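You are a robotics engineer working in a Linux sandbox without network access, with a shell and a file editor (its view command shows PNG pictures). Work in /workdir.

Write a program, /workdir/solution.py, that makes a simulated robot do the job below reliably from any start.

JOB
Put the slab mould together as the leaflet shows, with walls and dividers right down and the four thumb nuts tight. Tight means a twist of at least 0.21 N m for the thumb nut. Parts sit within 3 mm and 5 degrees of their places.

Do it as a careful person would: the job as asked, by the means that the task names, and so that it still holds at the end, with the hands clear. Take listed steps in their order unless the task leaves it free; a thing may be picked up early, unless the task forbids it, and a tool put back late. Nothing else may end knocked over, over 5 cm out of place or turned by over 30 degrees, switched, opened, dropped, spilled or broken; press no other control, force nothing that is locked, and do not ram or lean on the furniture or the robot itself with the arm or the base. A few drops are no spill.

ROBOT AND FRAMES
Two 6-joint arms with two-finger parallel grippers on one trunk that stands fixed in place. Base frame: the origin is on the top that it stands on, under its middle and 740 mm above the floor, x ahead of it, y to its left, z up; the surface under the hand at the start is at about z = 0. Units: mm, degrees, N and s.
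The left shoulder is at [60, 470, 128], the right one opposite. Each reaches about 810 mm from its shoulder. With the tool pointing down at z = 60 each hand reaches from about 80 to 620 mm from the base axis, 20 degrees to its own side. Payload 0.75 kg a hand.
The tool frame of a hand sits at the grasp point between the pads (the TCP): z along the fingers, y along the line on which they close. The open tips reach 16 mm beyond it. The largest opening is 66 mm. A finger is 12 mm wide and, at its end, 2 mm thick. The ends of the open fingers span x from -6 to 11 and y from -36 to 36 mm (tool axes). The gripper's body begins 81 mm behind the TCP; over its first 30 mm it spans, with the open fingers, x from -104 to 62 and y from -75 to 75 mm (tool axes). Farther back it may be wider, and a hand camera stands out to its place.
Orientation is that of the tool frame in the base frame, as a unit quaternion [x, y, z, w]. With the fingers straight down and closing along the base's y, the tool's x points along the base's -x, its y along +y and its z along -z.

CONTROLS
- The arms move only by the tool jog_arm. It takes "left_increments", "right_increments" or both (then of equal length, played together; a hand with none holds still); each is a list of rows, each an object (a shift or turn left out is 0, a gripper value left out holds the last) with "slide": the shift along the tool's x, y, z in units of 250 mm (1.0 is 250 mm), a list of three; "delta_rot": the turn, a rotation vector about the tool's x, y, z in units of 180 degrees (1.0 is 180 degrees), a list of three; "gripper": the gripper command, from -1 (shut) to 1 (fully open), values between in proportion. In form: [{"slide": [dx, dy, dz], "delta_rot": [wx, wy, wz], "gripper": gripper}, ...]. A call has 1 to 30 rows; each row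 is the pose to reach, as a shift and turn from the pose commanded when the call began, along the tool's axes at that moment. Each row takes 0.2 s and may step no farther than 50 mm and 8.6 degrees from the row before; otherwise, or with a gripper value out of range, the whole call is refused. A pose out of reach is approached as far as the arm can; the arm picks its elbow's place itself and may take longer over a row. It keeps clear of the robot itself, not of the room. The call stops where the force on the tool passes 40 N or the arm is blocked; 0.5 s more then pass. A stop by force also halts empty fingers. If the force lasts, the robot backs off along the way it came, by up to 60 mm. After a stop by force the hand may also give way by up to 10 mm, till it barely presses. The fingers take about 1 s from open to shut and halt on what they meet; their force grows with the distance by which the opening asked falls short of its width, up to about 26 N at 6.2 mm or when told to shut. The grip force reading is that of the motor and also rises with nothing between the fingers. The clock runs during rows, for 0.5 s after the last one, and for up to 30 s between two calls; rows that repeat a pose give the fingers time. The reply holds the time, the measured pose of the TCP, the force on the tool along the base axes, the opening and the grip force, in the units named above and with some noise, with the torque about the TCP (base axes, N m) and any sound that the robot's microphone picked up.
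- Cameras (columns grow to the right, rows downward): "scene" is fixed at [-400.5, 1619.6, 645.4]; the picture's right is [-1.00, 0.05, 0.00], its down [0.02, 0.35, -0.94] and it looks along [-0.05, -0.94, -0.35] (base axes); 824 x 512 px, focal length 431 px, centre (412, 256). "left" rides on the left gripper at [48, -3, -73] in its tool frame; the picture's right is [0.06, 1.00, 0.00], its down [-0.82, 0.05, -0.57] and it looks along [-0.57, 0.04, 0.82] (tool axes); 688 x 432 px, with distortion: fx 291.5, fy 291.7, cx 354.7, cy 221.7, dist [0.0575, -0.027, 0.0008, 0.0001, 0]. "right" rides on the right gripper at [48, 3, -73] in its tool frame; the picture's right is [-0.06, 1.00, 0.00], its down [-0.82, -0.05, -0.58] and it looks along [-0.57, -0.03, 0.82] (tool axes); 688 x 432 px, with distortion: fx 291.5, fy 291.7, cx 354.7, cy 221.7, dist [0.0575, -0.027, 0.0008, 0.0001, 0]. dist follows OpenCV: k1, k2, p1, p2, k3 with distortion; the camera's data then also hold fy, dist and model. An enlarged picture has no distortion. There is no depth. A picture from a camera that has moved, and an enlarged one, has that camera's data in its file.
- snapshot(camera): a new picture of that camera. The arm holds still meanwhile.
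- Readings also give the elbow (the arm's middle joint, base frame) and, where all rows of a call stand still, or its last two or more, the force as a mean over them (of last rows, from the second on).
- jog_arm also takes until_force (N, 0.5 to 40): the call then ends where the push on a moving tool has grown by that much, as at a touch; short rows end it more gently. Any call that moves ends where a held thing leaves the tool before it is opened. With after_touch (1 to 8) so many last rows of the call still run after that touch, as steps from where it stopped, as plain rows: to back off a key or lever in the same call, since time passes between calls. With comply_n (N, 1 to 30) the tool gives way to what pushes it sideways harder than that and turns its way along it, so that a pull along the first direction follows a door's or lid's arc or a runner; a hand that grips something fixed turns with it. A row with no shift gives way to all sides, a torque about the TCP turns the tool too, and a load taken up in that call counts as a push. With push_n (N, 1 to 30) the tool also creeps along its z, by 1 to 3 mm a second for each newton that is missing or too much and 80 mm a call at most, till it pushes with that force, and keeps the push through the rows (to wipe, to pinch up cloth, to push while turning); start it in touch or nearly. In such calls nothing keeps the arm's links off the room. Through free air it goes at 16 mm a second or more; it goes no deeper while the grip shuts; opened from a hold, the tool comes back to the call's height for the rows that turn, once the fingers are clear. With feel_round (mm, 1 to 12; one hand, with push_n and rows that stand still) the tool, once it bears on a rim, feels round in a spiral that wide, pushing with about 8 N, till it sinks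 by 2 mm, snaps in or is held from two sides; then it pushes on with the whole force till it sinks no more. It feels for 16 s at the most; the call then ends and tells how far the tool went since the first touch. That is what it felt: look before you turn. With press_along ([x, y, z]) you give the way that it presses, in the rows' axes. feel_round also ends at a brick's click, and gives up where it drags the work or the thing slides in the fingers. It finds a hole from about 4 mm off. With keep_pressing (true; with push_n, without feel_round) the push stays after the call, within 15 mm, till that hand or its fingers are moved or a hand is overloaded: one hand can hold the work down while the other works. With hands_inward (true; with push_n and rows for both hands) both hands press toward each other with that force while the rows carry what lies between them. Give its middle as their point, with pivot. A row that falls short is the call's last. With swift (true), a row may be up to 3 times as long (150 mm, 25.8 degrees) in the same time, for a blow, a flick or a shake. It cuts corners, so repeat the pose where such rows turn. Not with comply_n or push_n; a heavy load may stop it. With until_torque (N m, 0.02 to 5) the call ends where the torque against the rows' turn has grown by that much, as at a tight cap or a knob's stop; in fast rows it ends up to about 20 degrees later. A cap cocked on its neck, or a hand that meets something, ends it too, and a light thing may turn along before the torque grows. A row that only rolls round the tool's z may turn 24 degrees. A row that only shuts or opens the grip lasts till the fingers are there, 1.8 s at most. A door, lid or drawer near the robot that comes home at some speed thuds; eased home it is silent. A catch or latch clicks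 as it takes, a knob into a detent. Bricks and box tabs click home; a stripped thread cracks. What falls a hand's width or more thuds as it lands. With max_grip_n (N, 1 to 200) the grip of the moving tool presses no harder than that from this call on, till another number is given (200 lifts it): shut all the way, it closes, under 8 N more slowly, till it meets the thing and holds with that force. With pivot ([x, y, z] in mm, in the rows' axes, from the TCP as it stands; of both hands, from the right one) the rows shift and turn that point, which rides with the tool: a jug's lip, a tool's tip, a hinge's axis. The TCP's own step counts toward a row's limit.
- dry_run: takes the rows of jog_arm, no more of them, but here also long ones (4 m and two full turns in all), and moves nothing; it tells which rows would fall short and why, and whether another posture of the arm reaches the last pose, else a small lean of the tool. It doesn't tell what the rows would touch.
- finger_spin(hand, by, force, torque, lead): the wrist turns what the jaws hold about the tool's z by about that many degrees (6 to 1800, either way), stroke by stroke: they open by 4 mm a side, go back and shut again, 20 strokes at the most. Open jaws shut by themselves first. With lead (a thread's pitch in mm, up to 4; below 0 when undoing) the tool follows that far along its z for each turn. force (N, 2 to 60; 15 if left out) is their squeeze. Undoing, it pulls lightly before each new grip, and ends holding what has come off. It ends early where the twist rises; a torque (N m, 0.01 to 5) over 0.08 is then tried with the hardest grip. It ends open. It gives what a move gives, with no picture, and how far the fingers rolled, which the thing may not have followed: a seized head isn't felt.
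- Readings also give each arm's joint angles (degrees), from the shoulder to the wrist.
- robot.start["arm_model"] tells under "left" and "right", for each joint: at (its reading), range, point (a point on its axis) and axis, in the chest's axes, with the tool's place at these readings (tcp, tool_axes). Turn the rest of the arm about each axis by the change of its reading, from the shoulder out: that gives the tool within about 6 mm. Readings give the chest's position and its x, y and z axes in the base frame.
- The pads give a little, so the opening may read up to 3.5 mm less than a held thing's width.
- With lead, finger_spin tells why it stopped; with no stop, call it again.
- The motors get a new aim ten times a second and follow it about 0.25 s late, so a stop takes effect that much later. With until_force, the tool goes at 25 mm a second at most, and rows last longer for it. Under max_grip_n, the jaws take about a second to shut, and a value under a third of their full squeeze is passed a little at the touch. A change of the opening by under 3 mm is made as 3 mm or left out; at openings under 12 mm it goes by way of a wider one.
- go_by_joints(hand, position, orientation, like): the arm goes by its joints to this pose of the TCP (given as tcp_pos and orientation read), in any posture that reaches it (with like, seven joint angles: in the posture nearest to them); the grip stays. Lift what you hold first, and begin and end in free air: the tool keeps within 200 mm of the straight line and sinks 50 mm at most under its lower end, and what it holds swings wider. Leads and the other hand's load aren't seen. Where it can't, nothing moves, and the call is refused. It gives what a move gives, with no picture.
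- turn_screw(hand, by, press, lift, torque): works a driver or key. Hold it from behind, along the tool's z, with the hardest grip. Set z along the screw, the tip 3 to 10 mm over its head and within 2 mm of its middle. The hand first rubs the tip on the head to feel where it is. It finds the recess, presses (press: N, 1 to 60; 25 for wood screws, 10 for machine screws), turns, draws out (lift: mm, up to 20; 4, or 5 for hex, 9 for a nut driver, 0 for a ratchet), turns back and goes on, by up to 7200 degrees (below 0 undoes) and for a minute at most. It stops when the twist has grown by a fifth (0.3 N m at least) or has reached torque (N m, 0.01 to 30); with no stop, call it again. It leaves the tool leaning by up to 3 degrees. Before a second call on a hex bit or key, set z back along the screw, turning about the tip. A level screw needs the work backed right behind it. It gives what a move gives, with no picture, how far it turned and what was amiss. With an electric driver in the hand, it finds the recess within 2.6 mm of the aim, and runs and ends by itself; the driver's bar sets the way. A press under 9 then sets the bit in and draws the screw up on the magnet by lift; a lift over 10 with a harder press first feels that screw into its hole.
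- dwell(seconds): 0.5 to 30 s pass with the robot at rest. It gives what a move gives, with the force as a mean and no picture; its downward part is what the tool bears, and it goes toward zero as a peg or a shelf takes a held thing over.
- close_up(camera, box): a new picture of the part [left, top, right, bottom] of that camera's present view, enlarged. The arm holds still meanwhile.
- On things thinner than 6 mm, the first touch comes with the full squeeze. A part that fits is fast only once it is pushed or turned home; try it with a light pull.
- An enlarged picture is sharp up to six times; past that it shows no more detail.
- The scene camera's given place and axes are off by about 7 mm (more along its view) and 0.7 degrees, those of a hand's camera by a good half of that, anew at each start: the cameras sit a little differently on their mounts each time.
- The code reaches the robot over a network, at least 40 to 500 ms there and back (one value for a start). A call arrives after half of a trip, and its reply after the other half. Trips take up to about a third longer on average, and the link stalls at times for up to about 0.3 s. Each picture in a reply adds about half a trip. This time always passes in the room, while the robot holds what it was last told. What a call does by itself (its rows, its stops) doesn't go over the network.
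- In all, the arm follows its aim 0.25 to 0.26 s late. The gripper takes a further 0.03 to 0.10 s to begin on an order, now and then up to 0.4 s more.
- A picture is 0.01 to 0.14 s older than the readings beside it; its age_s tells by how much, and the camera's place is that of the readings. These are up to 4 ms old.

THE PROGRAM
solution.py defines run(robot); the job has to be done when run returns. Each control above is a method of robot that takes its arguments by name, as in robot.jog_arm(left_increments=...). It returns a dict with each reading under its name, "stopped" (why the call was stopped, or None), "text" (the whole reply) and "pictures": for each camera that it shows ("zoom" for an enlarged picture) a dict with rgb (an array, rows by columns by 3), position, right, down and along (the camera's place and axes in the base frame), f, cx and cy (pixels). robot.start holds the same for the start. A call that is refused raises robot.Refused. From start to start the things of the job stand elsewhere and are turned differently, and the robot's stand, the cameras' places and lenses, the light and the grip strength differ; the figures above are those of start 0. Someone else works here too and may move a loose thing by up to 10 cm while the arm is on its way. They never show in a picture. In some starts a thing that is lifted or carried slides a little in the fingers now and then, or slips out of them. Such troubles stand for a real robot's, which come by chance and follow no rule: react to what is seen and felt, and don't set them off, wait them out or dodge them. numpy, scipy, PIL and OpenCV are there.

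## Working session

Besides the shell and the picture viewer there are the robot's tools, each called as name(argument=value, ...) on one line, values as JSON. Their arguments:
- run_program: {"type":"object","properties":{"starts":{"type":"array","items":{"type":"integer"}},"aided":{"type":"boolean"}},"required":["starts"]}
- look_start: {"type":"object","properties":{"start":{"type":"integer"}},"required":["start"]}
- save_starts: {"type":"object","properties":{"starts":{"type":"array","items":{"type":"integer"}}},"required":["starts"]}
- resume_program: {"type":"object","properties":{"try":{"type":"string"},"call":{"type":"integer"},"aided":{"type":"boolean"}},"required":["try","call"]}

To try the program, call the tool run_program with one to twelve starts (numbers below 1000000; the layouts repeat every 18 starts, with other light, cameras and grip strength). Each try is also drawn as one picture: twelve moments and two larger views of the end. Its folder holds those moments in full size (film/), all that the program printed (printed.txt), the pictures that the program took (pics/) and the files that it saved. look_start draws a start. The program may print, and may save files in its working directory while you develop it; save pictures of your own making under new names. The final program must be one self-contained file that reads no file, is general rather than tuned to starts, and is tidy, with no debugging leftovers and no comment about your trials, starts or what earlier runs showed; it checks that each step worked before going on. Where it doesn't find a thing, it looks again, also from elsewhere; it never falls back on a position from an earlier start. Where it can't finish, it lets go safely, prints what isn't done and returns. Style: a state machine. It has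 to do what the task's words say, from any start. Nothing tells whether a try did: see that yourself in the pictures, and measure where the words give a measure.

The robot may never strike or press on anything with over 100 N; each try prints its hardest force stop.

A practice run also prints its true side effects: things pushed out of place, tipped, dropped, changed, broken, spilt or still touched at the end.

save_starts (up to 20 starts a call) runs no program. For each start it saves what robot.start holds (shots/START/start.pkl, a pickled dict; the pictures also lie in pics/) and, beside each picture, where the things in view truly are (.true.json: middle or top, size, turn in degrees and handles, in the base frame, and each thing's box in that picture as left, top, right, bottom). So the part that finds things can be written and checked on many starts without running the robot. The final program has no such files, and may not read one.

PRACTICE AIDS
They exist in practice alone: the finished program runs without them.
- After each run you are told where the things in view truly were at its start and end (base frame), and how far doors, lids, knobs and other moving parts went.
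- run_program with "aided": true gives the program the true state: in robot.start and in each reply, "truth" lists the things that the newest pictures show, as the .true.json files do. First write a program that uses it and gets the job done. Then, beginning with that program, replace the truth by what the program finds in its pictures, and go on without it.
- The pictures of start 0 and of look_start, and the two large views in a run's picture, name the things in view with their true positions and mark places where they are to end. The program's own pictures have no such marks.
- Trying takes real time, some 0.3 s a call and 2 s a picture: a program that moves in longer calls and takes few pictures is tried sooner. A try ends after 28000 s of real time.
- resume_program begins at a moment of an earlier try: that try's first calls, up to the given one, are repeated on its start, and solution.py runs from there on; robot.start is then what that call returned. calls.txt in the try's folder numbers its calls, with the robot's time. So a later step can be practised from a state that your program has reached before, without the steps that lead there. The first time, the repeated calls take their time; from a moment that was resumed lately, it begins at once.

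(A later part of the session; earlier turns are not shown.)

```bash
cd /workdir && cat src/h_mould.py src/i_place.py
```

```text
# ---------------------------------------------------------------------------- the mould

@dataclass(eq=False)
class Slot:
    """A part's place in the mould's frame; entries are the levels at which its foot meets something."""
    shape: Shape
    pose: np.ndarray
    entries: tuple
    half_span: float

    def ends(self, frame=None):
        """The two points of the part's foot that have to find their grooves or studs."""
        foot = [(s * self.half_span, 0, -self.shape.size[2] / 2) for s in (-1, 1)]
        return apply(self.pose if frame is None else frame, foot)


def slot_pair(shape, x, y, yaw, entries, half_span):
    height = FLOOR + shape.size[2] / 2
    return [Slot(shape, flat_pose(s * x, s * y, height, yaw + 90 - 90 * s), entries, half_span) for s in (1, -1)]


PLATE_STEPS = (slot_pair(SIDE_WALL, 0, 75.7, 180, (STUD_TOP,), 119.4),
               slot_pair(END_WALL, 103.7, 0, 90, (WALL_TOP,), 71),
               slot_pair(LONG_DIVIDER, 0, 23, 0, (WALL_TOP,), 101),
               slot_pair(SHORT_DIVIDER, 33, 0, 90, (STUD_TOP, WALL_TOP), 71))
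NUT_SLOTS = [Slot(NUT, pose((x, y, WALL_TOP + 9)), (STUD_TOP,), 0) for x, y, _ in STUDS]
HALF_TURN = turned(Z * 180)


class MouldMoved(Lost):
    """The mould is not where it was."""


class Mould:
    """The base and the parts on it; their poses are kept in the base's own frame."""

    def __init__(self, frame):
        self.pose, self.base, self.parts = frame, Body(np.eye(4), BASE), {}

    @property
    def bodies(self):
        return [self.base, *self.parts.values()]

    def whole(self):
        """The mould as one body in the base frame."""
        return Body(self.pose, parts=[(body.shape, body.pose) for body in self.bodies])

    def target(self, slot):
        """Where a part has to go, given how the walls that take it really stand."""
        ends = slot.ends()
        for end in ends:
            for other, body in self.parts.items():
                local = apply(inv(other.pose), end + 45 * Z)
                if other.shape in WALLS and other is not slot and all(abs(local) < other.shape.size / 2):
                    end[:2] = apply(body.pose, local)[:2]
        if not slot.half_span:
            return slot.pose
        return flat_pose(*ends.mean(axis=0)[:2], slot.pose[2, 3], heading(ends[1] - ends[0]))

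    def register(self, view, blockers=(), slack=9.0):
        """Takes a view into the mould's frame by the mould's edges; the mould's own pose follows."""
        reckoned, best = view.pose, (0, None)
        for reach in (slack, 3 * slack):
            view.pose = inv(self.pose) @ reckoned
            spread = spread_of(view.pose, (reach / 3, reach / 3, 1), (0.3, 0.3, reach / 9), about=np.zeros(3))
            fit = Fit([view], self.bodies, {view: spread + spread_of(view.pose, 1, 0.2)}, blockers)
            fit.run(min(view.span(np.zeros(3), reach), 70))
            best = max(best, (fit.support(*self.bodies, least=40), view.pose), key=first)
            if best[0] > 0.8:
                break
        if best[0] < CONFIRMED - 0.1:
            view.pose = reckoned
            raise MouldMoved("the mould is not where it was")
        view.pose = best[1]
        seen = reckoned @ inv(view.pose)
        if norm(difference(seen, self.pose)[[0, 1, 5]] * (1, 1, 2.5)) > 5:
            self.pose = flattened(seen)

    def relocate(self, view, blockers=()):
        """Registers a view, and takes the mould's pose as the arm that took the view sees it."""
        reckoned = view.pose
        self.register(view, blockers)
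        self.pose = flattened(reckoned @ inv(view.pose))

    def sight(self, room, arm, point):
        """Relocates the mould by a look at it near one of its points."""
        target = apply(self.pose, point * (0.7, 0.7, 0) + 40 * Z)
        room.face(arm, target, heading(target - arm.links.shoulder), 62, 270, off_axis=17)
        self.relocate(arm.look())

    def drag(self, room, arm, stud, shift):
        """Draws the bare base over the table by a stud."""
        self.sight(room, arm, stud)
        pinch = apply(self.pose, stud - 40 * Z)
        hands = [pose(pinch - axes @ PINCH, axes) for axes in (hand_axes(heading(shift) + s) for s in (90, -90))]
        hand = min(hands, key=lambda frame: arm.links.strain(frame) + max(20 - room.gap(arm.links.balls(frame)), 0))
        room.travel(arm, hand, 40)
        try:
            arm.grip(0)
            if not 2 < arm.opening < 9:
                raise MouldMoved("the stud is not between the fingers")
            arm.line(pose(shift + 4 * unit(shift)) @ hand, step=5, free=False)
            arm.relax()
        finally:
            arm.grip(40)
        self.pose = dragged(self.pose, stud, (arm.pose - hand)[:3, 3] * (1, 1, 0))
        self.sight(room, arm, stud)

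    def search(self, room, arm):
        self.pose = search_for(room, arm, self.whole(), [base_probe()])

    def measure(self, views, part, spread, reach, blockers=()):
        """Fits a part to views that are in the mould's frame; gives the share of its edges they confirm."""
        others = [body for body in self.bodies if body is not part]
        expected = part.pose
        reach = min(max(view.span(expected[:3, 3], reach) for view in views), 80)
        Fit(views, [part], {part: spread}, [*others, *blockers]).run(max(reach, 8))
        free = {view: spread_of(view.pose, 1.5, 0.3) for view in views}
        free.update({body: spread_of(body.pose, (0.3, 0.3, 0.03), (0.1, 0.1, 0.15)) for body in others[1:]})
        seats = {body: body.seat for body in others[1:]}
        fit = Fit(views, [*others, part], {**free, part: spread}, blockers, {**seats, part: expected})
        return fit.refine((2.0, 1.5, 1.0)).support(part)

    def add(self, slot, part):
        """Takes a part as seated, as near to its measured pose as the play of its fit allows."""
        yaw = heading(part.pose[:3, 0])
        if slot.half_span:
            yaw += 0.7 * wrap(heading(slot.pose[:3, 0]) - yaw, 180)
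        shift = np.clip(part.pose[:2, 3] - slot.pose[:2, 3], -1, 1) / 2
        part.pose = part.seat = flat_pose(*slot.pose[:2, 3] + shift, slot.pose[2, 3], yaw)
        self.parts[slot] = part


def watch_poses(room, holder, mould, slot, hands):
    """Two poses, well apart, from which the other hand sees a slot past the holder's hand."""
    watcher = holder.partner
    others = np.vstack([holder.balls(hand) for hand in hands])
    entry = slot.entries[0]
    marks = [(x + dx, y + dy, z) for x, y, _ in slot.ends() for dx in (-14, 14) for dy in (-14, 14)
             for z in (entry - 45, entry - 10, entry + 5, entry + 30)]
    marks = apply(mould.pose, marks)
    blockers = [holder.blocker(hand) for hand in hands]
    distances = (270, 320, 370) if slot.half_span else (210, 280)
    middle, choices = marks.mean(axis=0), []
    for yaw, elevation in itertools.product(range(0, 360, 15), (32, 42, 52)):
        options = []
        for off_axis in (13, 21):
            for strain, frame in room.viewpoints(watcher, middle, yaw, elevation, distances, off_axis, others):
                lens = watcher.lens_at(frame)
                seen = lens.shows(lens.project(marks), 8) & ~hidden(marks, lens.pose[:3, 3], blockers)
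                sight = middle - lens.pose[:3, 3]
                cost = 0.3 * strain + 14 * (1 - seen.mean()) + norm(sight) / 130 + (frame[0, 3] < 60)
                options.append((cost, sight, watcher.links.joints(frame), frame))
        choices += sorted(options, key=first)[:1]
    reachable = (choice for choice in sorted(choices, key=first) if room.way(watcher, watcher.park, choice[3], others))
    choices = list(itertools.islice(reachable, 24))
    if not choices:
        raise Trouble(f"the {watcher.side} hand has no place to watch from")

    def pair_cost(pair):
        costs, sights, joints, _ = zip(*pair)
        return sum(costs) + (max(65 - angle_between(*sights), 0) / 15) ** 2 + abs(joints[0] - joints[1]).max() / 150

    pairs = sorted(itertools.combinations_with_replacement(choices, 2), key=pair_cost)
    for (*_, near), (*_, far) in pairs[:40]:
        way = room.way(watcher, near, far, others)
        if way and len(way) < 30 and room.way(watcher, far, near, others):
            return [near, far]
    return [choices[0][3]] * 2


def stud_cost(arm, stud):
    """Grows slowly with a point's distance from the shoulder, and fast toward the end of the arm's reach."""
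    distance = norm(stud[:2] - arm.links.shoulder[:2])
    return max(distance - 535, 0) ** 2 / 100 + distance / 5000


def awkwardness(room, frame):
    """How badly the base lies for the arms: about 0 if its studs and slots are easy to reach."""
    studs = apply(frame, STUDS)
    left, right = (np.array([stud_cost(arm, stud) for stud in studs]) for arm in room.arms)
    cost = right.sum() + np.sort(left - right)[:2].sum()
    for arm, pair in itertools.product(room.arms, PLATE_STEPS[2:]):
        cost += 2 * min(stud_cost(arm, apply(frame @ slot.pose, X * lean)) for slot in pair for lean in (90, -90))
    return cost + np.sum(np.maximum(150 - norm(studs[:, :2], axis=1), 0) ** 2) / 200


def dragged(frame, stud, shift):
    """Where the base comes to lie when it is dragged by one stud."""
    for _ in range(4):
        lever = frame[:3, :3] @ (stud * (1, 1, 0))
        turn = np.cross(lever, shift / 4) / (lever @ lever + 90 ** 2)
        frame = nudged(frame, np.r_[shift / 4 - np.cross(turn, lever), turn / DEG])
    return frame


def plan_drag(room, frame, origin, obstacles):
    """The (arm, stud, shift) that brings the base best within reach, or None if it lies well enough."""
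    best = (awkwardness(room, frame) - 2.5, None)
    outline = np.array([(x, y, 0) for x in np.linspace(-140, 140, 9) for y in np.linspace(-95, 95, 7)])

    def crowding(place):
        points = apply(place, outline)
        gaps = [norm(points[:, :2], axis=1) - 66]
        gaps += [norm(np.maximum(abs(apply(inv(at), points)[:, :2]) - half, 0), axis=1) for at, half in obstacles]
        return np.array([gap.min() for gap in gaps])

    least_gaps = np.minimum(crowding(frame) - 1, 15)
    for stud, length, way in itertools.product(STUDS, (15, 25, 35, 45, 55), range(0, 360, 20)):
        shift = turn_z(way) @ X * length
        after, start = dragged(frame, stud, shift), apply(frame, stud)
        moved = difference(after, origin)
        cost = awkwardness(room, after) + length / 30
        if cost < best[0] and norm(moved[:3]) < 39 and abs(moved[5]) < 18 and np.all(crowding(after) >= least_gaps):
            arm = min(room.arms, key=lambda arm: norm(start[:2] - arm.links.shoulder[:2]))
            if stud_cost(arm, start) + stud_cost(arm, start + shift) < 2 and norm(start[:2]) > 110:
                best = (cost, (arm, stud, shift))
    return best[1]


# ---------------------------------------------------------------------------- setting a part in

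OUTWARD = {SIDE_WALL: 0.5, END_WALL: 0.4}


class Placement:
    """One hand sets a part into its slot while the other hand watches."""

    least_support = CONFIRMED - 0.04

    def __init__(self, room, mould, arm, slot, turn):
        self.room, self.mould, self.arm, self.slot, self.turn = room, mould, arm, slot, turn
        self.watcher, self.part, self.stations = arm.partner, Body(slot.pose, slot.shape), None
        self.half_height, self.lever, self.measured = slot.shape.size[2] / 2, max(slot.half_span, 8), False

    @property
    def foot(self):
        """The middle of the part's foot in the tool frame."""
        return apply(self.arm.load.grip, -Z * self.half_height)

    def hand_for(self, level, outward=0.0):
        """The hand's pose that holds the part over its place with its foot at this level."""
        goal = at_height(self.mould.target(self.slot), level + self.half_height) @ pose(-Y * outward)
        return self.mould.pose @ goal @ self.turn @ inv(self.arm.load.grip)

    def miss(self):
        """Per end of the part: how far it is along and across its place, and its level."""
        target = self.mould.target(self.slot)
        ends = self.slot.ends(self.part.pose @ self.turn)
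        return np.c_[((ends - self.slot.ends(target)) @ target[:3, :3])[:, :2], ends[:, 2]]

    def plan_watch(self):
        hands = [self.hand_for(level) for level in (self.slot.entries[0] + 8, self.slot.pose[2, 3] - self.half_height)]
        hands.append(self.room.aloft(self.arm, hands[0]))
        self.stations = watch_poses(self.room, self.arm, self.mould, self.slot, hands)

    def views(self, count):
        """Pictures from the watcher's two stations (or the one where it is), in the mould's frame."""
        views = []
        if not self.stations:
            self.stations = watch_poses(self.room, self.arm, self.mould, self.slot, [self.arm.pose])
        for index in range(count):
            if index:
                self.stations.reverse()
            if norm(difference(self.watcher.pose, self.stations[0])) > 15:
                self.room.travel(self.watcher, self.stations[0])
            self.expect()
            corners = self.slot.shape.corners(10)
            points = [apply(self.part.pose, corners), apply(self.slot.pose, corners + np.sign(corners) * (8, 40, 0))]
            views.append(self.watcher.look(apply(self.mould.pose, np.vstack(points)), most=3.5))
            self.mould.register(views[-1], [self.part, self.hand()])
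        self.expect()
        return views

    def expect(self):
        if self.arm.load:
            self.part.pose = inv(self.mould.pose) @ self.arm.pose @ self.arm.load.grip

    def hand(self):
        return self.arm.blocker(inv(self.mould.pose) @ self.arm.pose)

    def locate(self, count):
        """Fits the part to fresh views, ever farther from where it is expected; tells whether it was seen."""
        views, expected = self.views(count), self.part.pose
        pinch = apply(inv(self.mould.pose) @ self.arm.pose, PINCH) if self.arm.load else expected[:3, 3]
        across = 1.5 if count > 1 or not self.measured else 0.4
        for slide, swing in ((2, 1), (5, 4), (10, 12)):
            shift, turn = (slide, across, slide), (across / 2, swing, across / 2)
            spread = spread_of(expected, shift, turn, pinch, expected[:3, :3])
            self.support = self.mould.measure(views, self.part, spread, 3 * slide + 2 * swing, [self.hand()])
            if self.support > self.least_support:
                return True
            self.part.pose = expected
        return False

    def observe(self, count):
        """Measures where the part is in the mould, and by that how it lies in the fingers."""
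        arm, shape = self.arm, self.slot.shape
        if arm.load and not arm.holds(shape):
            raise Slipped(f"the {shape.name} is no longer between the fingers")
        if not self.locate(count) and not self.locate(2):
            raise Lost(f"the {shape.name} is not seen where it should be")
        self.measured = True
        if arm.load:
            arm.load.grip = inv(arm.pose) @ self.mould.pose @ self.part.pose
        return self.miss()

    def bring(self):
        """Carries the part over its place and measures it there."""
        self.plan_watch()
        try:
            self.room.travel(self.watcher, self.stations[0], FULL_OPENING)
        except Blocked:
            self.room.travel(self.watcher, self.watcher.park, FULL_OPENING)
        self.room.travel(self.arm, self.room.aloft(self.arm, self.hand_for(self.slot.entries[0] + 12)))
        self.observe(1)

    def aim(self):
        """Holds the part a little above its entry, measures it from two sides and lines it up."""
        arm, level, sag = self.arm, self.slot.entries[0], 0.0
        for attempt in range(6):
            hover = arm.before_dip(self.hand_for(level), self.foot, 9)
            way = difference(hover @ pose(self.foot), arm.pose @ pose(self.foot))
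            slack = 1 if attempt < 3 else 1.9
            if attempt and max(norm(way[:2]) / 3, way[2] / 3.5, -way[2] / 5, norm(way[3:5]) / 1.2) < slack:
                return arm.steer(self.hand_for(level), self.foot, self.lever)
            sag = np.clip(sag + 0.6 * way[2], 0, 10) if attempt else 0.0
            arm.line(*([raised(arm.pose, way[2] + sag)] if way[2] > 4 else []), raised(hover, sag), step=5)
            arm.relax()
            self.observe(2)
        raise Trouble(f"the {self.slot.shape.name} cannot be lined up")

    def sink(self, level):
        """Presses the part lightly past this level, wiggling it if it catches; tells whether both ends went in."""
        arm = self.arm
        for depth, radius in ((6, 0), (7, 1.5), (8, 2.5)):
            arm.line(self.hand_for(level - depth), step=2.5, free=False)
            if radius:
                arm.wiggle(apply(arm.pose, self.foot), radius, self.lever)
            miss = self.observe(1)
            if abs(miss[:, :2]).max() > 5.5:
                return False
            if miss[:, 2].max() < level - 3:
                return True
        return False

    def enter(self):
        """Lowers the part into its grooves or onto its studs; tells whether it went in."""
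        self.arm.dip(self.hand_for(self.slot.entries[0] - 2), self.foot)
        return all(self.sink(level) for level in self.slot.entries)

    def lower(self):
        """Makes sure that both ends follow, then lowers the part; tells whether it is down far enough to let go.

        If a finger comes to bear on a wall near the end, the part has to slide the rest of the way by itself.
        """
        arm, outward = self.arm, OUTWARD.get(self.slot.shape, 0)
        if not self.sink(self.slot.entries[-1] - 7):
            return False
        for push, slack in ((1.5, 1.2), (4, 2), (5, 2.5), (8, 3)):
            arm.line(self.hand_for(FLOOR - push, outward), step=5, free=False, until_force=TOUCH)
            if push > 4:
                arm.wiggle(apply(arm.pose, self.foot), 1.0, self.lever)
            miss = self.observe(1)
            if miss[:, 2].max() < FLOOR + slack:
                return True
        return miss[:, 2].max() < FLOOR + 24 and abs(miss[:, :2]).max() < 4

    def over_slot(self):
        """Whether the part was last seen right over or in its place."""
        return self.measured and abs(self.miss()[:, :2]).max() < 8

    def let_go(self):
        """Opens the fingers and draws the hand up."""
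        arm = self.arm
        arm.grip(self.slot.shape.size[1] + 16)
        arm.load, self.part.pose = None, self.mould.target(self.slot) @ self.turn
        arm.line(self.room.aloft(arm, raised(arm.pose, 25)))

    def seated(self):
        """Measures the part that stands by itself; tells whether it is in its place and right down."""
        miss = self.observe(2)
        return abs(miss[:, :2]).max() < 2.8 and abs(miss[:, 2].mean() - FLOOR) < 1.5 and miss[:, 2].max() < FLOOR + 2.5
```

```bash
cd /workdir && cat src/k_job.py
```

```text
# ---------------------------------------------------------------------------- the job

PATIENCE = 8


class Job:
    """The state machine: each state is a method that does one step and returns the next state."""

    def __init__(self, robot):
        self.room, self.troubles = Room(robot), (Trouble, robot.Refused, np.linalg.LinAlgError)
        self.mould = self.origin = self.stands = None
        self.arm = self.slot = self.pick = self.placement = self.yard = self.nut = self.hint = self.pending = None
        self.setbacks, self.drags, self.given_up = Counter(), 0, []

    def run(self):
        state = self.look_round
        while state:
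            try:
                state = state()
            except self.troubles as trouble:
                print(f"Setback in {state.__name__}: {trouble}.")
                state = self.recover(state, trouble)

    # ------------------------------------------------------------------------ setbacks

    def recover(self, state, trouble):
        """The state with which to go on after a setback."""
        self.setbacks[self.slot] += 1
        slipped = isinstance(trouble, Slipped)
        if slipped and self.arm and self.arm.load:
            self.lose_load()
        if self.setbacks[self.slot] > PATIENCE:
            return self.finish if self.setbacks[self.slot] > 2 * PATIENCE else self.give_up
        if isinstance(trouble, MouldMoved) and state != self.find_mould:
            self.pending = self.carry if self.arm and self.arm.load else state
            return self.find_mould
        if self.slot is None or state == self.find_mould and not slipped:
            return state
        return self.recover_nut(state, trouble) if self.slot.shape is NUT else self.recover_plate(state, trouble)

    def lose_load(self):
        """Notes where to look for a part that has left the fingers."""
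        last, self.arm.load = self.arm.pose @ self.arm.load.grip, None
        self.hint = last[:3, 3]
        if self.slot.shape in PLATES:
            self.stands[self.arm].note(self.slot.shape, at_height(last, 45))

    def patiently(self, effort, state):
        """Counts an effort against the present part; gives the state unless that was one too many."""
        self.setbacks[self.slot] += effort
        return state if self.setbacks[self.slot] <= PATIENCE else self.give_up

    def recover_plate(self, state, trouble):
        if self.arm.load:
            again = state != self.rest_plate and int(self.setbacks[self.slot]) % 3
            return self.carry if again else self.put_back
        if state in (self.release_plate, self.check_plate) and not isinstance(trouble, Lost):
            self.placement.stations = None
            return self.check_plate
        if state == self.insert_plate and self.placement.over_slot():
            return self.release_plate
        return self.find_plate

    def recover_nut(self, state, trouble):
        if self.arm.load:
            return self.carry if state in (self.carry, self.start_nut) else self.put_back
        if state in (self.find_nut, self.turn_nut, self.pick_nut, self.carry) or isinstance(trouble, NutGone):
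            return self.find_nut
        return self.check_nut

    def find_mould(self):
        for arm in self.room.arms:
            self.room.travel(arm, arm.park)
        self.mould.search(self.room, next(arm for arm in self.room.arms if not arm.load))
        if self.placement:
            self.placement.stations = None
        return self.pending

    def put_back(self):
        self.room.put_back(self.arm)
        return self.find_nut if self.slot.shape is NUT else self.find_plate

    def give_up(self):
        """Lets go of the part in hand; the other nuts can still go on without one nut, but not without a plate."""
        self.given_up.append(self.slot)
        for arm in self.room.arms:
            if arm.load:
                self.room.put_back(arm)
            else:
                arm.grip(min(arm.opening + 18, FULL_OPENING))
        return self.choose if self.slot and self.slot.shape is NUT else self.finish

    # ------------------------------------------------------------------------ the base

    def look_round(self):
        self.origin, stands = survey(self.room)
        self.mould = Mould(self.origin)
        self.stands = {arm: Stand(frame, self.mould) for arm, frame in stands.items()}
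        return self.position_base

    def position_base(self):
        """Draws the base a little by one of its studs if it lies too far off or too near the mast."""
        obstacles = [(stand.body.pose, (62, 116)) for stand in self.stands.values()]
        obstacles.append((self.room.leaflet @ pose(100 * X), (100, 215)))
        plan = plan_drag(self.room, self.mould.pose, self.origin, obstacles)
        if plan is None or self.drags >= 2 or self.setbacks[None] >= 4:
            return self.choose
        self.mould.drag(self.room, *plan)
        self.drags += 1
        return self.position_base

    def choose(self):
        """Takes the next part in the leaflet's order, and the arm that will set it in."""
        self.hint = None
        for pair in PLATE_STEPS:
            slots = [slot for slot in pair if slot not in self.mould.parts]
            if slots:
                shape = slots[0].shape
                arms = [arm for arm in self.room.arms if self.stands[arm].holds(shape)]
                order = min((slots, slots[::-1]), key=lambda order: sum(
                    plan_plate(self.room, arm, self.stands[arm], slot).cost for arm, slot in zip(arms, order)))
                self.arm, self.slot = arms[0], order[0]
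                return self.pick_plate
        slots = [slot for slot in NUT_SLOTS if slot not in [*self.mould.parts, *self.given_up]]
        if not slots:
            return self.finish
        arm = self.arm = self.room.arms[len(slots) % 2]
        studs = {slot: apply(self.mould.pose, slot.pose[:3, 3]) for slot in slots}
        self.slot = min(slots, key=lambda slot: stud_cost(arm, studs[slot]) - stud_cost(arm.partner, studs[slot]))
        return self.find_nut

    # ------------------------------------------------------------------------ walls and dividers

    def find_plate(self):
        """Looks for a plate that is not where it was; if nothing has fallen, its whole stand may have been moved."""
        stand = self.stands[self.arm]
        if not stand.disturbed:
            with suppress(Trouble):
                stand.search(self.room, self.arm)
        stand.search_plate(self.room, self.arm, self.slot.shape)
        return self.pick_plate

    def pick_plate(self):
        room, arm, shape, stand = self.room, self.arm, self.slot.shape, self.stands[self.arm]
        plate, pick = stand.pose_of(shape), plan_plate(room, arm, stand, self.slot)
        if pick is NO_PICK:
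            raise Trouble(f"there is no way to take the {shape.name} to its place")
        yaw = heading(-pick.hand(plate)[:3, 0]) + (0, 30, -30)[int(self.setbacks[self.slot]) % 3]
        room.face(arm, plate[:3, 3] + 25 * Z, yaw, 66, 220, off_axis=16)
        plate = stand.locate(arm.look(), shape, 14)
        room.travel(arm, pick.hand(plate, 50), FULL_OPENING)
        pinch_plate(arm, shape, stand.locate(arm.look(), shape, 5), pick)
        if pick.turn is None:
            self.pick = pick
            return self.rest_plate
        self.placement = Placement(room, self.mould, arm, self.slot, pick.turn)
        room.rise(arm)
        return self.carry

    def rest_plate(self):
        """Brings a wall that cannot be carried as it lies into a better position."""
        set_down(self.room, self.arm, self.pick.goal)
        self.stands[self.arm].note(self.slot.shape, self.pick.goal)
        return self.patiently(1, self.find_plate)

    def carry(self):
        self.placement.bring()
        return self.start_nut if self.slot.shape is NUT else self.insert_plate

    def insert_plate(self):
        for _ in range(3):
            self.placement.aim()
            if self.placement.enter() and self.placement.lower():
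                return self.release_plate
        raise Trouble(f"the {self.slot.shape.name} does not go in")

    def release_plate(self):
        self.stands[self.arm].note(self.slot.shape, self.mould.pose @ self.placement.part.pose)
        self.placement.let_go()
        return self.check_plate

    def check_plate(self):
        """A plate that is not right down in its place is taken out again."""
        if not self.placement.seated() and not self.placement.seated():
            return self.patiently(2, self.find_plate)
        self.mould.add(self.slot, self.placement.part)
        self.stands[self.arm].give(self.slot.shape)
        return self.choose

    # ------------------------------------------------------------------------ nuts

    def find_nut(self):
        self.yard = NutYard(self.room, self.mould, self.arm, self.stands[self.arm])
        self.nut = self.yard.search(self.hint)
        if self.nut is None:
            print(f"The {self.arm.side} hand finds no nut.")
            return self.patiently(4, self.find_nut)
        return self.take_nut

    def take_nut(self):
        self.hint = self.nut[:3, 3]
        return self.turn_nut if tilt_of(self.nut) else self.pick_nut

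    def turn_nut(self):
        self.hint = self.yard.turn(self.nut)
        self.nut = self.yard.examine(self.hint)
        return self.patiently(0.5, self.take_nut)

    def pick_nut(self):
        self.yard.pick(self.nut)
        self.placement = NutPlacement(self.room, self.mould, self.arm, self.slot)
        return self.carry

    def start_nut(self):
        for _ in range(3):
            self.placement.aim()
            if self.placement.enter():
                self.placement.catch_thread()
                return self.turn_down
        raise Trouble("the nut does not go onto its stud")

    def turn_down(self):
        stiff = self.placement.stroke()
        return self.tighten_nut if stiff or self.placement.turned > 2300 else self.regrip_nut

    def regrip_nut(self):
        if self.placement.turned > 3000:
            raise Trouble("the nut does not get tight")
        self.placement.regrip()
        return self.turn_down

    def tighten_nut(self):
        if self.placement.rolled > self.placement.sweep - 25:
            self.placement.regrip()
        self.placement.tighten()
        return self.check_nut if self.placement.twist > TWIST_NEEDED else self.patiently(0.5, self.regrip_nut)

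    def check_nut(self):
        """A nut is done if it was felt to be tight and is seen to be down; else the hand goes back to it."""
        placement = self.placement
        height = placement.inspect()
        if height < NUT_DOWN and placement.twist > TWIST_NEEDED:
            placement.part.pose = placement.part.seat = self.slot.pose
            self.mould.parts[self.slot] = placement.part
            return self.choose
        placement.come_back(max(height, 0))
        return self.patiently(1, self.regrip_nut)

    # ------------------------------------------------------------------------ the end

    def finish(self):
        """Takes the hands away and tells what is not done."""
        for arm in self.room.arms:
            with suppress(*self.troubles):
                self.room.travel(arm, arm.park)
        done = self.mould.parts if self.mould else {}
        missing = Counter(slot.shape.name for slot in itertools.chain(*PLATE_STEPS, NUT_SLOTS) if slot not in done)
        if missing:
            print("Not done:", ", ".join(f"{count} x {name}" for name, count in missing.items()))
        else:
            print("The mould is together and its four nuts are tight.")


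def run(robot):
    Job(robot).run()
```

```bash
cd /workdir && cat src/j_nuts.py
```

```text
# ---------------------------------------------------------------------------- finding the nuts

def nut_axes(tilt, yaw):
    """The axes of a nut whose flat face is tilted from the top toward this heading."""
    return turn_z(yaw) @ turn_y(tilt)


def rest_height(tilt):
    """How high a nut's middle lies above its lowest point."""
    return max(r * np.sin(tilt * DEG) - z * np.cos(tilt * DEG) for r, z in ((9.5, -9), (13.5, -2), (13.5, 9)))


NUT_ATTITUDES = [nut_axes(tilt, yaw) for tilt, step in ((0, 360), (20, 45), (42, 20), (58, 15), (74, 15), (90, 12),
                                                         (112, 20), (134, 20), (156, 36), (180, 360))
                 for yaw in range(0, 360, step)]
NUT_CONFIRMED = 0.55


def disc(size):
    return cv2.getStructuringElement(cv2.MORPH_ELLIPSE, (size, size))


def dark_spots(view, centre, span):
    """The points on the table that are darker than what lies round them, the darkest first."""
    grid = np.arange(-span, span + 1, 2.0)
    points = np.stack(np.broadcast_arrays(centre[0] + grid[:, None], centre[1] + grid, 15.0), axis=2)
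    pixels = view.project(points.reshape(-1, 3))
    shown = view.shows(pixels).reshape(len(grid), -1)
    level = np.log(view.colours(pixels.reshape(len(grid), -1, 2)).max(axis=2) + 10) * shown
    depth = cv2.morphologyEx(level, cv2.MORPH_BLACKHAT, disc(25)) * shown
    depth = cv2.GaussianBlur(cv2.morphologyEx(depth, cv2.MORPH_OPEN, disc(9)), (0, 0), 3.5)
    peaks = (depth == cv2.dilate(depth, disc(15))) & (depth > 0.15)
    return points[peaks][np.argsort(-depth[peaks])]


def looks_black(view, point):
    """Whether a nut's breadth round a point is colourless, and darker than what lies round it."""
    angles = np.linspace(0, 2 * np.pi, 24, endpoint=False)
    ring = np.c_[np.cos(angles), np.sin(angles)] * view.span(point, 1)
    colours = view.colours(view.project(point) + np.multiply.outer((4, 8, 21), ring)) + 10
    inner, outer = np.median(colours[:2], axis=(0, 1)), np.median(colours[2].max(axis=1))
    return outer > 1.12 * inner.max() and inner.min() > 0.78 * inner.max()


class EdgeMaps:
    """A picture's edges round some points, sorted by their direction, for trying many outlines there."""

    DIRECTIONS = 12

    def __init__(self, view, points):
        self.view, self.middle = view, points.mean(axis=0)
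        centre = view.project(self.middle)[0]
        shifts = np.clip(np.round(view.project(points) - centre), -150, 150).astype(int)
        self.reach = abs(shifts).max()
        self.shifts, half = shifts + self.reach, self.reach + int(view.span(self.middle, 34))
        self.corner = np.round(centre) - half
        grid = np.moveaxis(np.mgrid[:2 * half, :2 * half][::-1], 0, 2) + self.corner
        image, shown = view.colours(grid), view.shows(grid.reshape(-1, 2)).reshape(2 * half, -1)
        slopes = np.stack([cv2.Sobel(image, cv2.CV_32F, dx, 1 - dx) / 8 for dx in (1, 0)], axis=3)
        slopes /= np.sqrt(image.mean(axis=2) / 128 + 0.1)[..., None, None]
        self.maps = []
        for angle in np.arange(self.DIRECTIONS) * np.pi / self.DIRECTIONS:
            u, v = np.float32([np.cos(angle), np.sin(angle)])
            across, along = (norm(slopes[..., 0] * a + slopes[..., 1] * b, axis=2) for a, b in ((u, v), (-v, u)))
            beside = [cv2.warpAffine(across, np.array([[1, 0, s * u], [0, 1, s * v]]), across.shape) for s in (1, -1)]
            strength = np.maximum(across - 1.5 * along, 0) * (across >= np.maximum(*beside))
            worth = cv2.GaussianBlur(cv2.dilate(strength ** 2 / (strength ** 2 + 16), disc(3)), (0, 0), 0.7)
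            self.maps.append((worth - 0.3) * shown)

    def scores(self, axes):
        """For each of the points: how well the edges of a nut that lies there with these axes match."""
        nut, size = Body(pose(self.middle, axes), NUT), 2 * self.reach + 1
        trace = Trace(self.view, nut, [nut], 1, 3)
        if not trace.count:
            return np.zeros(len(self.shifts))
        kinds = np.round(np.arctan2(*trace.normals.T[::-1]) / np.pi * self.DIRECTIONS).astype(int) % self.DIRECTIONS
        starts = np.clip(np.round(trace.pixels - self.corner).astype(int) - self.reach, 0, len(self.maps[0]) - size)
        total = sum(self.maps[kind][v:v + size, u:u + size] for kind, (u, v) in zip(kinds, starts))
        return cv2.dilate(total, disc(5))[self.shifts[:, 1], self.shifts[:, 0]] / self.view.span(self.middle, 1)


def match_nut(views, centre, reach, levels, attitudes):
    """The (score, pose) of the nut near a point that explains the views best."""
    grid = np.linspace(-reach, reach, int(2 * reach) + 1)
    points = np.stack(np.meshgrid(centre[0] + grid, centre[1] + grid, levels), axis=3).reshape(-1, 3)
    maps, best = [EdgeMaps(view, points) for view in views], (-np.inf, None)
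    for axes in attitudes:
        scores = sum(edges.scores(axes) for edges in maps) / len(maps)
        best = max(best, (scores.max(), pose(points[scores.argmax()], axes)), key=first)
    return best


def read_nut(views, centre):
    """The pose of the nut that two views show near a point."""
    levels = np.arange(7, 28, 1.5)
    centre = match_nut(views, centre, 18, levels, NUT_ATTITUDES[::3] + NUT_ATTITUDES[-1:])[1][:3, 3]
    score, frame = match_nut(views, centre, 11, levels, NUT_ATTITUDES)
    nut = Body(frame, NUT)
    free = {view: spread_of(view.pose, 0.7, 0.01) for view in views}
    fit = Fit(views, [nut], {nut: spread_of(frame, 1.5, 6), **free}).refine((3, 2, 1.5, 1))
    if score < 7 or fit.support(nut, least=50) < NUT_CONFIRMED:
        raise Lost("no nut is seen there")
    tilt = tilt_of(nut.pose)
    tilt = 0 if tilt < 8 else 180 if tilt > 165 else tilt
    x, y, z = nut.pose[:3, 3]
    rest = rest_height(tilt) + np.array([0, STAND_TOP])
    z = min([*rest[abs(rest - z) < 3.5], z], key=lambda level: level == z)
    return pose((x, y, z), nut_axes(tilt, heading(nut.pose[:3, 2]) if tilt % 180 else 0))


def follow_nut(view, frame, reach):
    """The pose of a nut of known attitude and height, as this view shows it."""
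    score, frame = match_nut([view], frame[:3, 3], reach, [frame[2, 3]], [frame[:3, :3]])
    nut = Body(frame, NUT)
    if score < 5:
        raise Lost("the nut is not where it was")
    Fit([view], [nut], {nut: spread_of(frame, (1, 1, 0.05), 1.0)}).refine((3, 2, 1.5))
    return pose(nut.pose[:3, 3], frame[:3, :3])


# ---------------------------------------------------------------------------- handling the nuts

KNOB = np.array([0, 0, 3.5])
NUT_OPENING = 48.0
AXIAL_PINCH, LEANING_PINCH = np.array([0, 0, 12.0]), np.array([3.0, 0, 13.0])
PITCHES = (-45, -30, -15, 0, 15, 30, 40, 48)
TRAY_SPOTS = (-25, 25, 60)


def hand_marks():
    """Points (x, y, z, wanted clearance) on the outside of the half-open hand."""
    rings = [((-2, 8.5), (0, 2), 16, 3), ((-6, 10.5), (1, 7), 4, 4), ((-11, 13), (2, 13), -10, 5),
             ((-24, 24), (6, 32), -45, 10), ((-22, 22), (51,), -81, 18), ((40, 62), (-4,), -66, 20),
             ((62,), (-4,), -92, 20), ((-104, -60), (6,), -97, 20), ((-104,), (6,), -135, 20)]
    return np.array([(x, side * (NUT_OPENING / 2 + y), z, room) for xs, ys, z, room in rings
                     for x in xs for y in ys for side in (1, -1)])


HAND_MARKS = hand_marks()


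class NutYard:
    """One arm's side of the table: finds the nuts there, stands them upright and picks them up."""

    def __init__(self, room, mould, arm, stand):
        self.room, self.mould, self.arm, self.tray = room, mould, arm, stand.body.pose
        self.spots = np.zeros((0, 3))

    def bearing(self, point):
        return heading(point - self.arm.links.shoulder)

    def lookouts(self, hint):
        """Points to look at, each with the turn of the look: where a nut was last known to be, then all round."""
        side = self.arm.sign
        marks = [(0, -115, 90), (0, -115, -90), (0, -115, 0), (110, -150, 60), (-110, -120, -90), (0, -230, 90),
                 (0, 60, -60), (140, 60, 0), (-130, 60, -90), (0, 150, 30), (0, -115, 150)]
        lookouts = [(apply(self.tray, (-side * x, y, 10)), side * turn) for x, y, turn in marks]
        if hint is not None:
            lookouts[:0] = [(np.r_[hint[:2], 10], side * turn) for turn in (45, -70)]
        return lookouts + [(apply(self.mould.pose, stud * (1.3, 1.6, 0.1)), 0) for stud in STUDS]

    def candidates(self, view, point):
        """The points round a point at which a view seems to show a nut, the likeliest first."""
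        spots = dark_spots(view, point, 190)
        spots = spots[box_gaps(spots, self.mould.pose, MOULD_BOXES[1:]) > 0]
        spots = [spot for spot in spots if self.room.gap(np.r_[spot, 0][None]) > 10][:8]
        matches = [match_nut([view], spot, 13, [13.5, 21], NUT_ATTITUDES) for spot in spots]
        return [frame[:3, 3] for score, frame in sorted(matches, key=first, reverse=True)
                if score > 6 and looks_black(view, frame[:3, 3])]

    def search(self, hint=None):
        """The pose of the first nut that is found, or None."""
        tried = []
        for point, turn in self.lookouts(hint):
            with suppress(Trouble):
                self.room.face(self.arm, point, self.bearing(point) + turn, 64, 300, off_axis=16)
                for place in self.candidates(self.arm.look(), point):
                    if sum(norm(place - other) < 15 for other in tried) < 2:
                        with suppress(Trouble):
                            return self.examine(place, len(tried) % 2)
                        tried.append(place)
        return None

    def examine(self, point, steep=False):
        """The pose of the nut near a point, from two sides; notes what else lies round it."""
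        views, bearing = [], self.bearing(point)
        nearer = np.copysign(60, wrap(heading(-self.arm.pose[:3, 0]) - bearing))
        for turn in (nearer, -nearer):
            self.room.face(self.arm, point, bearing + turn + 30 * steep, 66 if steep else 56, 235, off_axis=16)
            views.append(self.arm.look(point + NUT.corners(30), most=2.0))
        nut = read_nut(views, point)
        spots = np.vstack([dark_spots(view, point, 130) for view in views])
        self.spots = spots[norm(spots - nut[:3, 3], axis=1) > 30]
        return nut

    def crowding(self, hand):
        """The cost of having the hand at this pose: by the arm's strain, and by how near it comes to things."""
        links = self.arm.links
        cost = links.strain(hand)
        if not np.isfinite(cost):
            return cost
        marks, wanted, balls = apply(hand, HAND_MARKS[:, :3]), HAND_MARKS[:, 3], links.balls(hand)
        radius = norm(marks[:, :2] - links.shoulder[:2], axis=1)
        gaps = np.min([box_gaps(marks, self.tray, GROUND.boxes), box_gaps(marks, self.mould.pose, MOULD_BOXES),
                       radius - 62, np.maximum(radius - 100, marks[:, 2] - 25)], axis=0)
        outward = np.maximum(apply(inv(self.tray), marks)[:, 1] + 185, marks[:, 2] - 40)
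        unsure = np.c_[norm(marks[:, None] - self.spots, axis=2) - 18, outward].min(axis=1)
        cost += 8 * np.max((1 - gaps / wanted).clip(0)) ** 2 + 2 * np.max((1 - unsure / wanted).clip(0, 1.5))
        body = np.min(box_gaps(balls[3:, :3], self.mould.pose, MOULD_BOXES) - balls[3:, 3])
        cost += max(18 - min(self.room.gap(balls), body), 0) ** 2 / 10
        return cost + links.strain(self.room.aloft(self.arm, hand))

    def grips(self, nut, pitches, pinch):
        """The (cost, hand pose) of each way to take a nut across its knob."""
        tilt, knob = tilt_of(nut), apply(nut, KNOB)
        knob[2] = max(knob[2], nut[2, 3] - rest_height(tilt) + 7.3)
        yaws = heading(nut[:3, 2]) + np.array([0, 180]) if tilt % 180 else range(0, 360, 15)
        for yaw, pitch in itertools.product(yaws, pitches):
            axes = hand_axes(yaw, pitch)
            hand = pose(knob - axes @ pinch, axes)
            yield self.crowding(hand) + (pitch / 60) ** 2 + (self.arm.links.joints(hand)[5] / 170) ** 2, hand

    def tray_places(self):
        """The (cost, hand pose, spot) of each way to set a nut down between the blocks of the stand."""
        for y, yaw, pitch in itertools.product(TRAY_SPOTS, (90, -90), PITCHES):
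            axes = self.tray[:3, :3] @ hand_axes(yaw, pitch)
            hand = pose(apply(self.tray, (0, y, STAND_TOP + 13)) - axes @ LEANING_PINCH, axes)
            yield self.crowding(hand) + (pitch / 60) ** 2, hand, y

    def turns(self, nut, places):
        """Each pair of a grip and a place, with its cost and the nut's pose at the end."""
        for (cost, hand), (more, place, y) in itertools.product(self.grips(nut, PITCHES, LEANING_PINCH), places):
            yield cost + more, hand, place, y, place @ inv(hand) @ nut

    def plan_turn(self, nut):
        """The hand's poses for taking a nut and setting it down upright, or so that one more turn rights it."""
        places, sequels, plans = list(self.tray_places()), {}, []
        for y, facing in itertools.product(TRAY_SPOTS, (True, False)):
            sideways = self.tray @ pose((0, y, STAND_TOP + rest_height(90)), nut_axes(90, 90 if facing else -90))
            sequels[y, facing] = min(cost + (tilt_of(end) / 9) ** 2 for cost, *_, end in self.turns(sideways, places))
        for cost, hand, place, y, end in self.turns(nut, places):
            tilt, sequel = tilt_of(end), sequels[y, end[:3, 2] @ self.tray[:3, 1] > 0]
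            cost += min((tilt / 9) ** 2, ((tilt - 90) / 9) ** 2 + 8 + sequel, ((tilt - 180) / 9) ** 2 + 30)
            plans.append((cost, hand, raised(place, STAND_TOP + rest_height(tilt) - 0.5 - end[2, 3])))
        return self.best(plans)

    @staticmethod
    def best(plans):
        cost, *plan = min(plans, key=first)
        if cost > 60:
            raise Trouble("there is no way to take hold of the nut")
        return plan

    def take(self, nut, hand, exact):
        """Closes in on a nut under the hand's own camera, grips it and lifts it."""
        arm, grip = self.arm, inv(hand) @ nut
        knob = apply(grip, KNOB)
        self.room.travel(arm, raised(hand, 45), NUT_OPENING)
        nut = follow_nut(arm.look(), nut, 12)
        for _ in range(3):
            hover = arm.before_dip(nut @ inv(grip), knob, 9)
            way = difference(hover @ pose(knob), arm.pose @ pose(knob))
            if norm(way[:2]) < 2.5 and -5 < way[2] < 4:
                break
            arm.line(hover, step=5)
            arm.relax()
            nut = follow_nut(arm.look(), nut, 6)
        if exact:
            arm.steer(nut @ inv(grip), knob, 5)
        arm.dip(nut @ inv(grip), knob)
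        nut = follow_nut(arm.look(), nut, 6)
        arm.grip(0)
        if not arm.holds(NUT):
            arm.grip(NUT_OPENING)
            raise Lost("the nut is not between the fingers")
        arm.load = Load(NUT, inv(arm.pose) @ nut, arm.pose)
        arm.load.grip[1, 3] = 0
        self.room.rise(arm)

    def turn(self, nut):
        """Sets a nut down on the tray, tipped toward upright; tells where."""
        arm, (hand, place) = self.arm, self.plan_turn(nut)
        self.take(nut, hand, exact=False)
        goal = place @ inv(hand) @ nut
        place = pose(goal[:3, 3] - place[:3, :3] @ arm.load.grip[:3, 3], place[:3, :3])
        self.room.travel(arm, raised(place, 25))
        if not arm.line(arm.before_dip(place, LEANING_PINCH, 9), step=5, free=False, until_force=TOUCH):
            raise Trouble("something is in the way where the nut was to be set down")
        arm.dip(place, LEANING_PINCH)
        point = (arm.pose @ arm.load.grip)[:3, 3]
        arm.grip(NUT_OPENING)
        arm.load = None
        self.room.rise(arm)
        return point

    def pick(self, nut):
        """Takes an upright nut on the axis about which the hand rolls."""
        self.take(nut, *self.best(self.grips(nut, [0], AXIAL_PINCH)), exact=True)


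# ---------------------------------------------------------------------------- screwing a nut on

THREAD_TOP, THREAD_PITCH, NUT_DOWN = 76.0, 1.0, 1.5
TWIST_WANTED, TWIST_NEEDED = 0.33, 0.26


class NutGone(Lost):
    """A nut is no longer on its stud."""


def roll_room(room, arm, point):
    """The upright hand's pose at a point from which it can roll farthest clockwise, and how far."""
    others, best, run = arm.partner.balls(arm.partner.park), [], []
    for roll in range(-150, 151, 10):
        hand = pose(point, hand_axes(heading(point - arm.links.shoulder) - roll))
        free = np.isfinite(arm.links.strain(hand)) and room.gap(arm.links.balls(hand), others) > 8
        run = run + [hand] if free else []
        best = max(best, run, key=len)
    if len(best) < 7:
        raise Trouble(f"the {arm.side} hand has no room at the stud")
    return best[0], 10 * len(best) - 10


class NutPlacement(Placement):
    """Sets a nut on its stud and screws it down, stroke by stroke."""

    least_support = NUT_CONFIRMED - 0.1

    def __init__(self, room, mould, arm, slot):
        hand, self.sweep = roll_room(room, arm, apply(mould.pose, slot.pose[:3, 3] + 20 * Z))
        turn = flat_pose(0, 0, 0, heading((inv(mould.pose) @ hand @ arm.load.grip)[:3, 0]))
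        super().__init__(room, mould, arm, slot, turn)
        self.turned, self.first_roll, self.drags, self.twist = 0.0, None, [0.05], 0.0

    @property
    def rolled(self):
        """How far the hand is into its stroke."""
        return (self.arm.q[5] - self.first_roll) * self.arm.links.mirror

    def stroke(self):
        """Turns the gripped nut as far as the hand has room; tells whether the twist rose on the way."""
        before = self.rolled
        free = self.arm.roll(self.sweep - before, step=8, until_torque=0.12)
        self.turned += self.rolled - before
        if free:
            self.drags.append(self.arm.torque[2])
        return not free

    def catch_thread(self):
        """Sends the watcher away and presses the nut lightly on the thread."""
        arm = self.arm
        self.room.travel(self.watcher, self.watcher.park)
        arm.relax()
        arm.dip(raised(arm.pose, -2), self.foot)
        self.part.pose, self.first_roll, arm.load = arm.pose @ arm.load.grip, arm.q[5], None

    def off_centre(self, level):
        """Rolls the open hand back; two pictures on the way tell how far the nut is from its axis."""
        arm, offsets, turns = self.arm, [], []
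        for roll in (min(self.sweep, 180), 0):
            arm.roll(roll - self.rolled)
            self.part.pose = follow_nut(arm.look(), pose((*self.part.pose[:2, 3], level)), 8)
            offsets.append(complex(*self.part.pose[:2, 3] - apply(arm.pose, AXIAL_PINCH)[:2]))
            turns.append(np.exp(-1j * self.rolled * DEG))
        offset = (offsets[0] * turns[1] - offsets[1] * turns[0]) / (turns[1] - turns[0])
        return np.array([offset.real, offset.imag])

    def regrip(self):
        """Opens, rolls back, centres the hand on the nut and grips again."""
        arm = self.arm
        arm.grip(NUT_OPENING)
        level = max(THREAD_TOP - THREAD_PITCH * self.turned / 360, WALL_TOP) + self.half_height
        offset, pinch = self.off_centre(level), apply(arm.pose, AXIAL_PINCH)
        knob, axes = np.r_[pinch[:2] + offset, level + KNOB[2]], hand_axes(heading(-arm.pose[:3, 0]))
        hand = pose(knob - axes @ AXIAL_PINCH, axes)
        too_low = knob[2] - pinch[2] > 2.5
        if too_low or norm(offset) > 4:
            arm.line(raised(hand, 10), arm.before_dip(hand, AXIAL_PINCH, 5), step=5)
        if too_low or norm(offset) > 1.5:
            arm.steer(hand, AXIAL_PINCH, self.lever, within=0.6)
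        if (arm.pose - hand)[2, 3] > 1:
            arm.dip(hand, AXIAL_PINCH)
        arm.grip(23)
        if not arm.holds(NUT):
            raise Lost("the nut is not between the fingers")

    def tighten(self):
        """Twists the nut in small steps with the hardest grip, and notes the twist beyond the wrist's own drag."""
        arm, self.twist = self.arm, 0.0
        arm.grip(0)
        for _ in range(12):
            arm.roll(2.5)
            self.twist = max(self.twist, arm.torque[2] - np.median(self.drags))
            if self.twist > TWIST_WANTED:
                break

    def inspect(self):
        """Draws the hand up and measures how far the nut stands above the wall, in doubt from several sides."""
        arm, mould, heights = self.arm, self.mould, []
        arm.grip(NUT_OPENING)
        stud = apply(mould.pose, self.slot.pose[:3, 3])
        for turn, elevation in ((0, 45), (50, 38), (-50, 38)):
            self.room.face(arm, stud - 15 * Z, heading(stud - arm.links.shoulder) + turn, elevation, 230, off_axis=17)
            view, self.part.pose = arm.look(stud + NUT.corners(50), most=2.0), self.slot.pose
            mould.relocate(view, [self.part])
            if mould.measure([view], self.part, spread_of(self.part.pose, (0.2, 0.2, 3), 0.5), 9) > self.least_support:
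                heights.append(self.miss()[0, 2] - WALL_TOP)
                if heights[-1] < NUT_DOWN:
                    break
        if not heights:
            raise NutGone("the nut is not on its stud")
        return min(heights)

    def come_back(self, height):
        """Brings the open hand round a nut that stands this far above the wall."""
        arm, self.part.pose = self.arm, self.mould.pose @ raised(self.slot.pose, height)
        hand, self.sweep = roll_room(self.room, arm, apply(self.part.pose, KNOB) + AXIAL_PINCH + 8 * Z)
        self.room.travel(arm, hand, NUT_OPENING)
        self.turned, self.first_roll = 360 * (THREAD_TOP - WALL_TOP - height) / THREAD_PITCH, arm.q[5]
```

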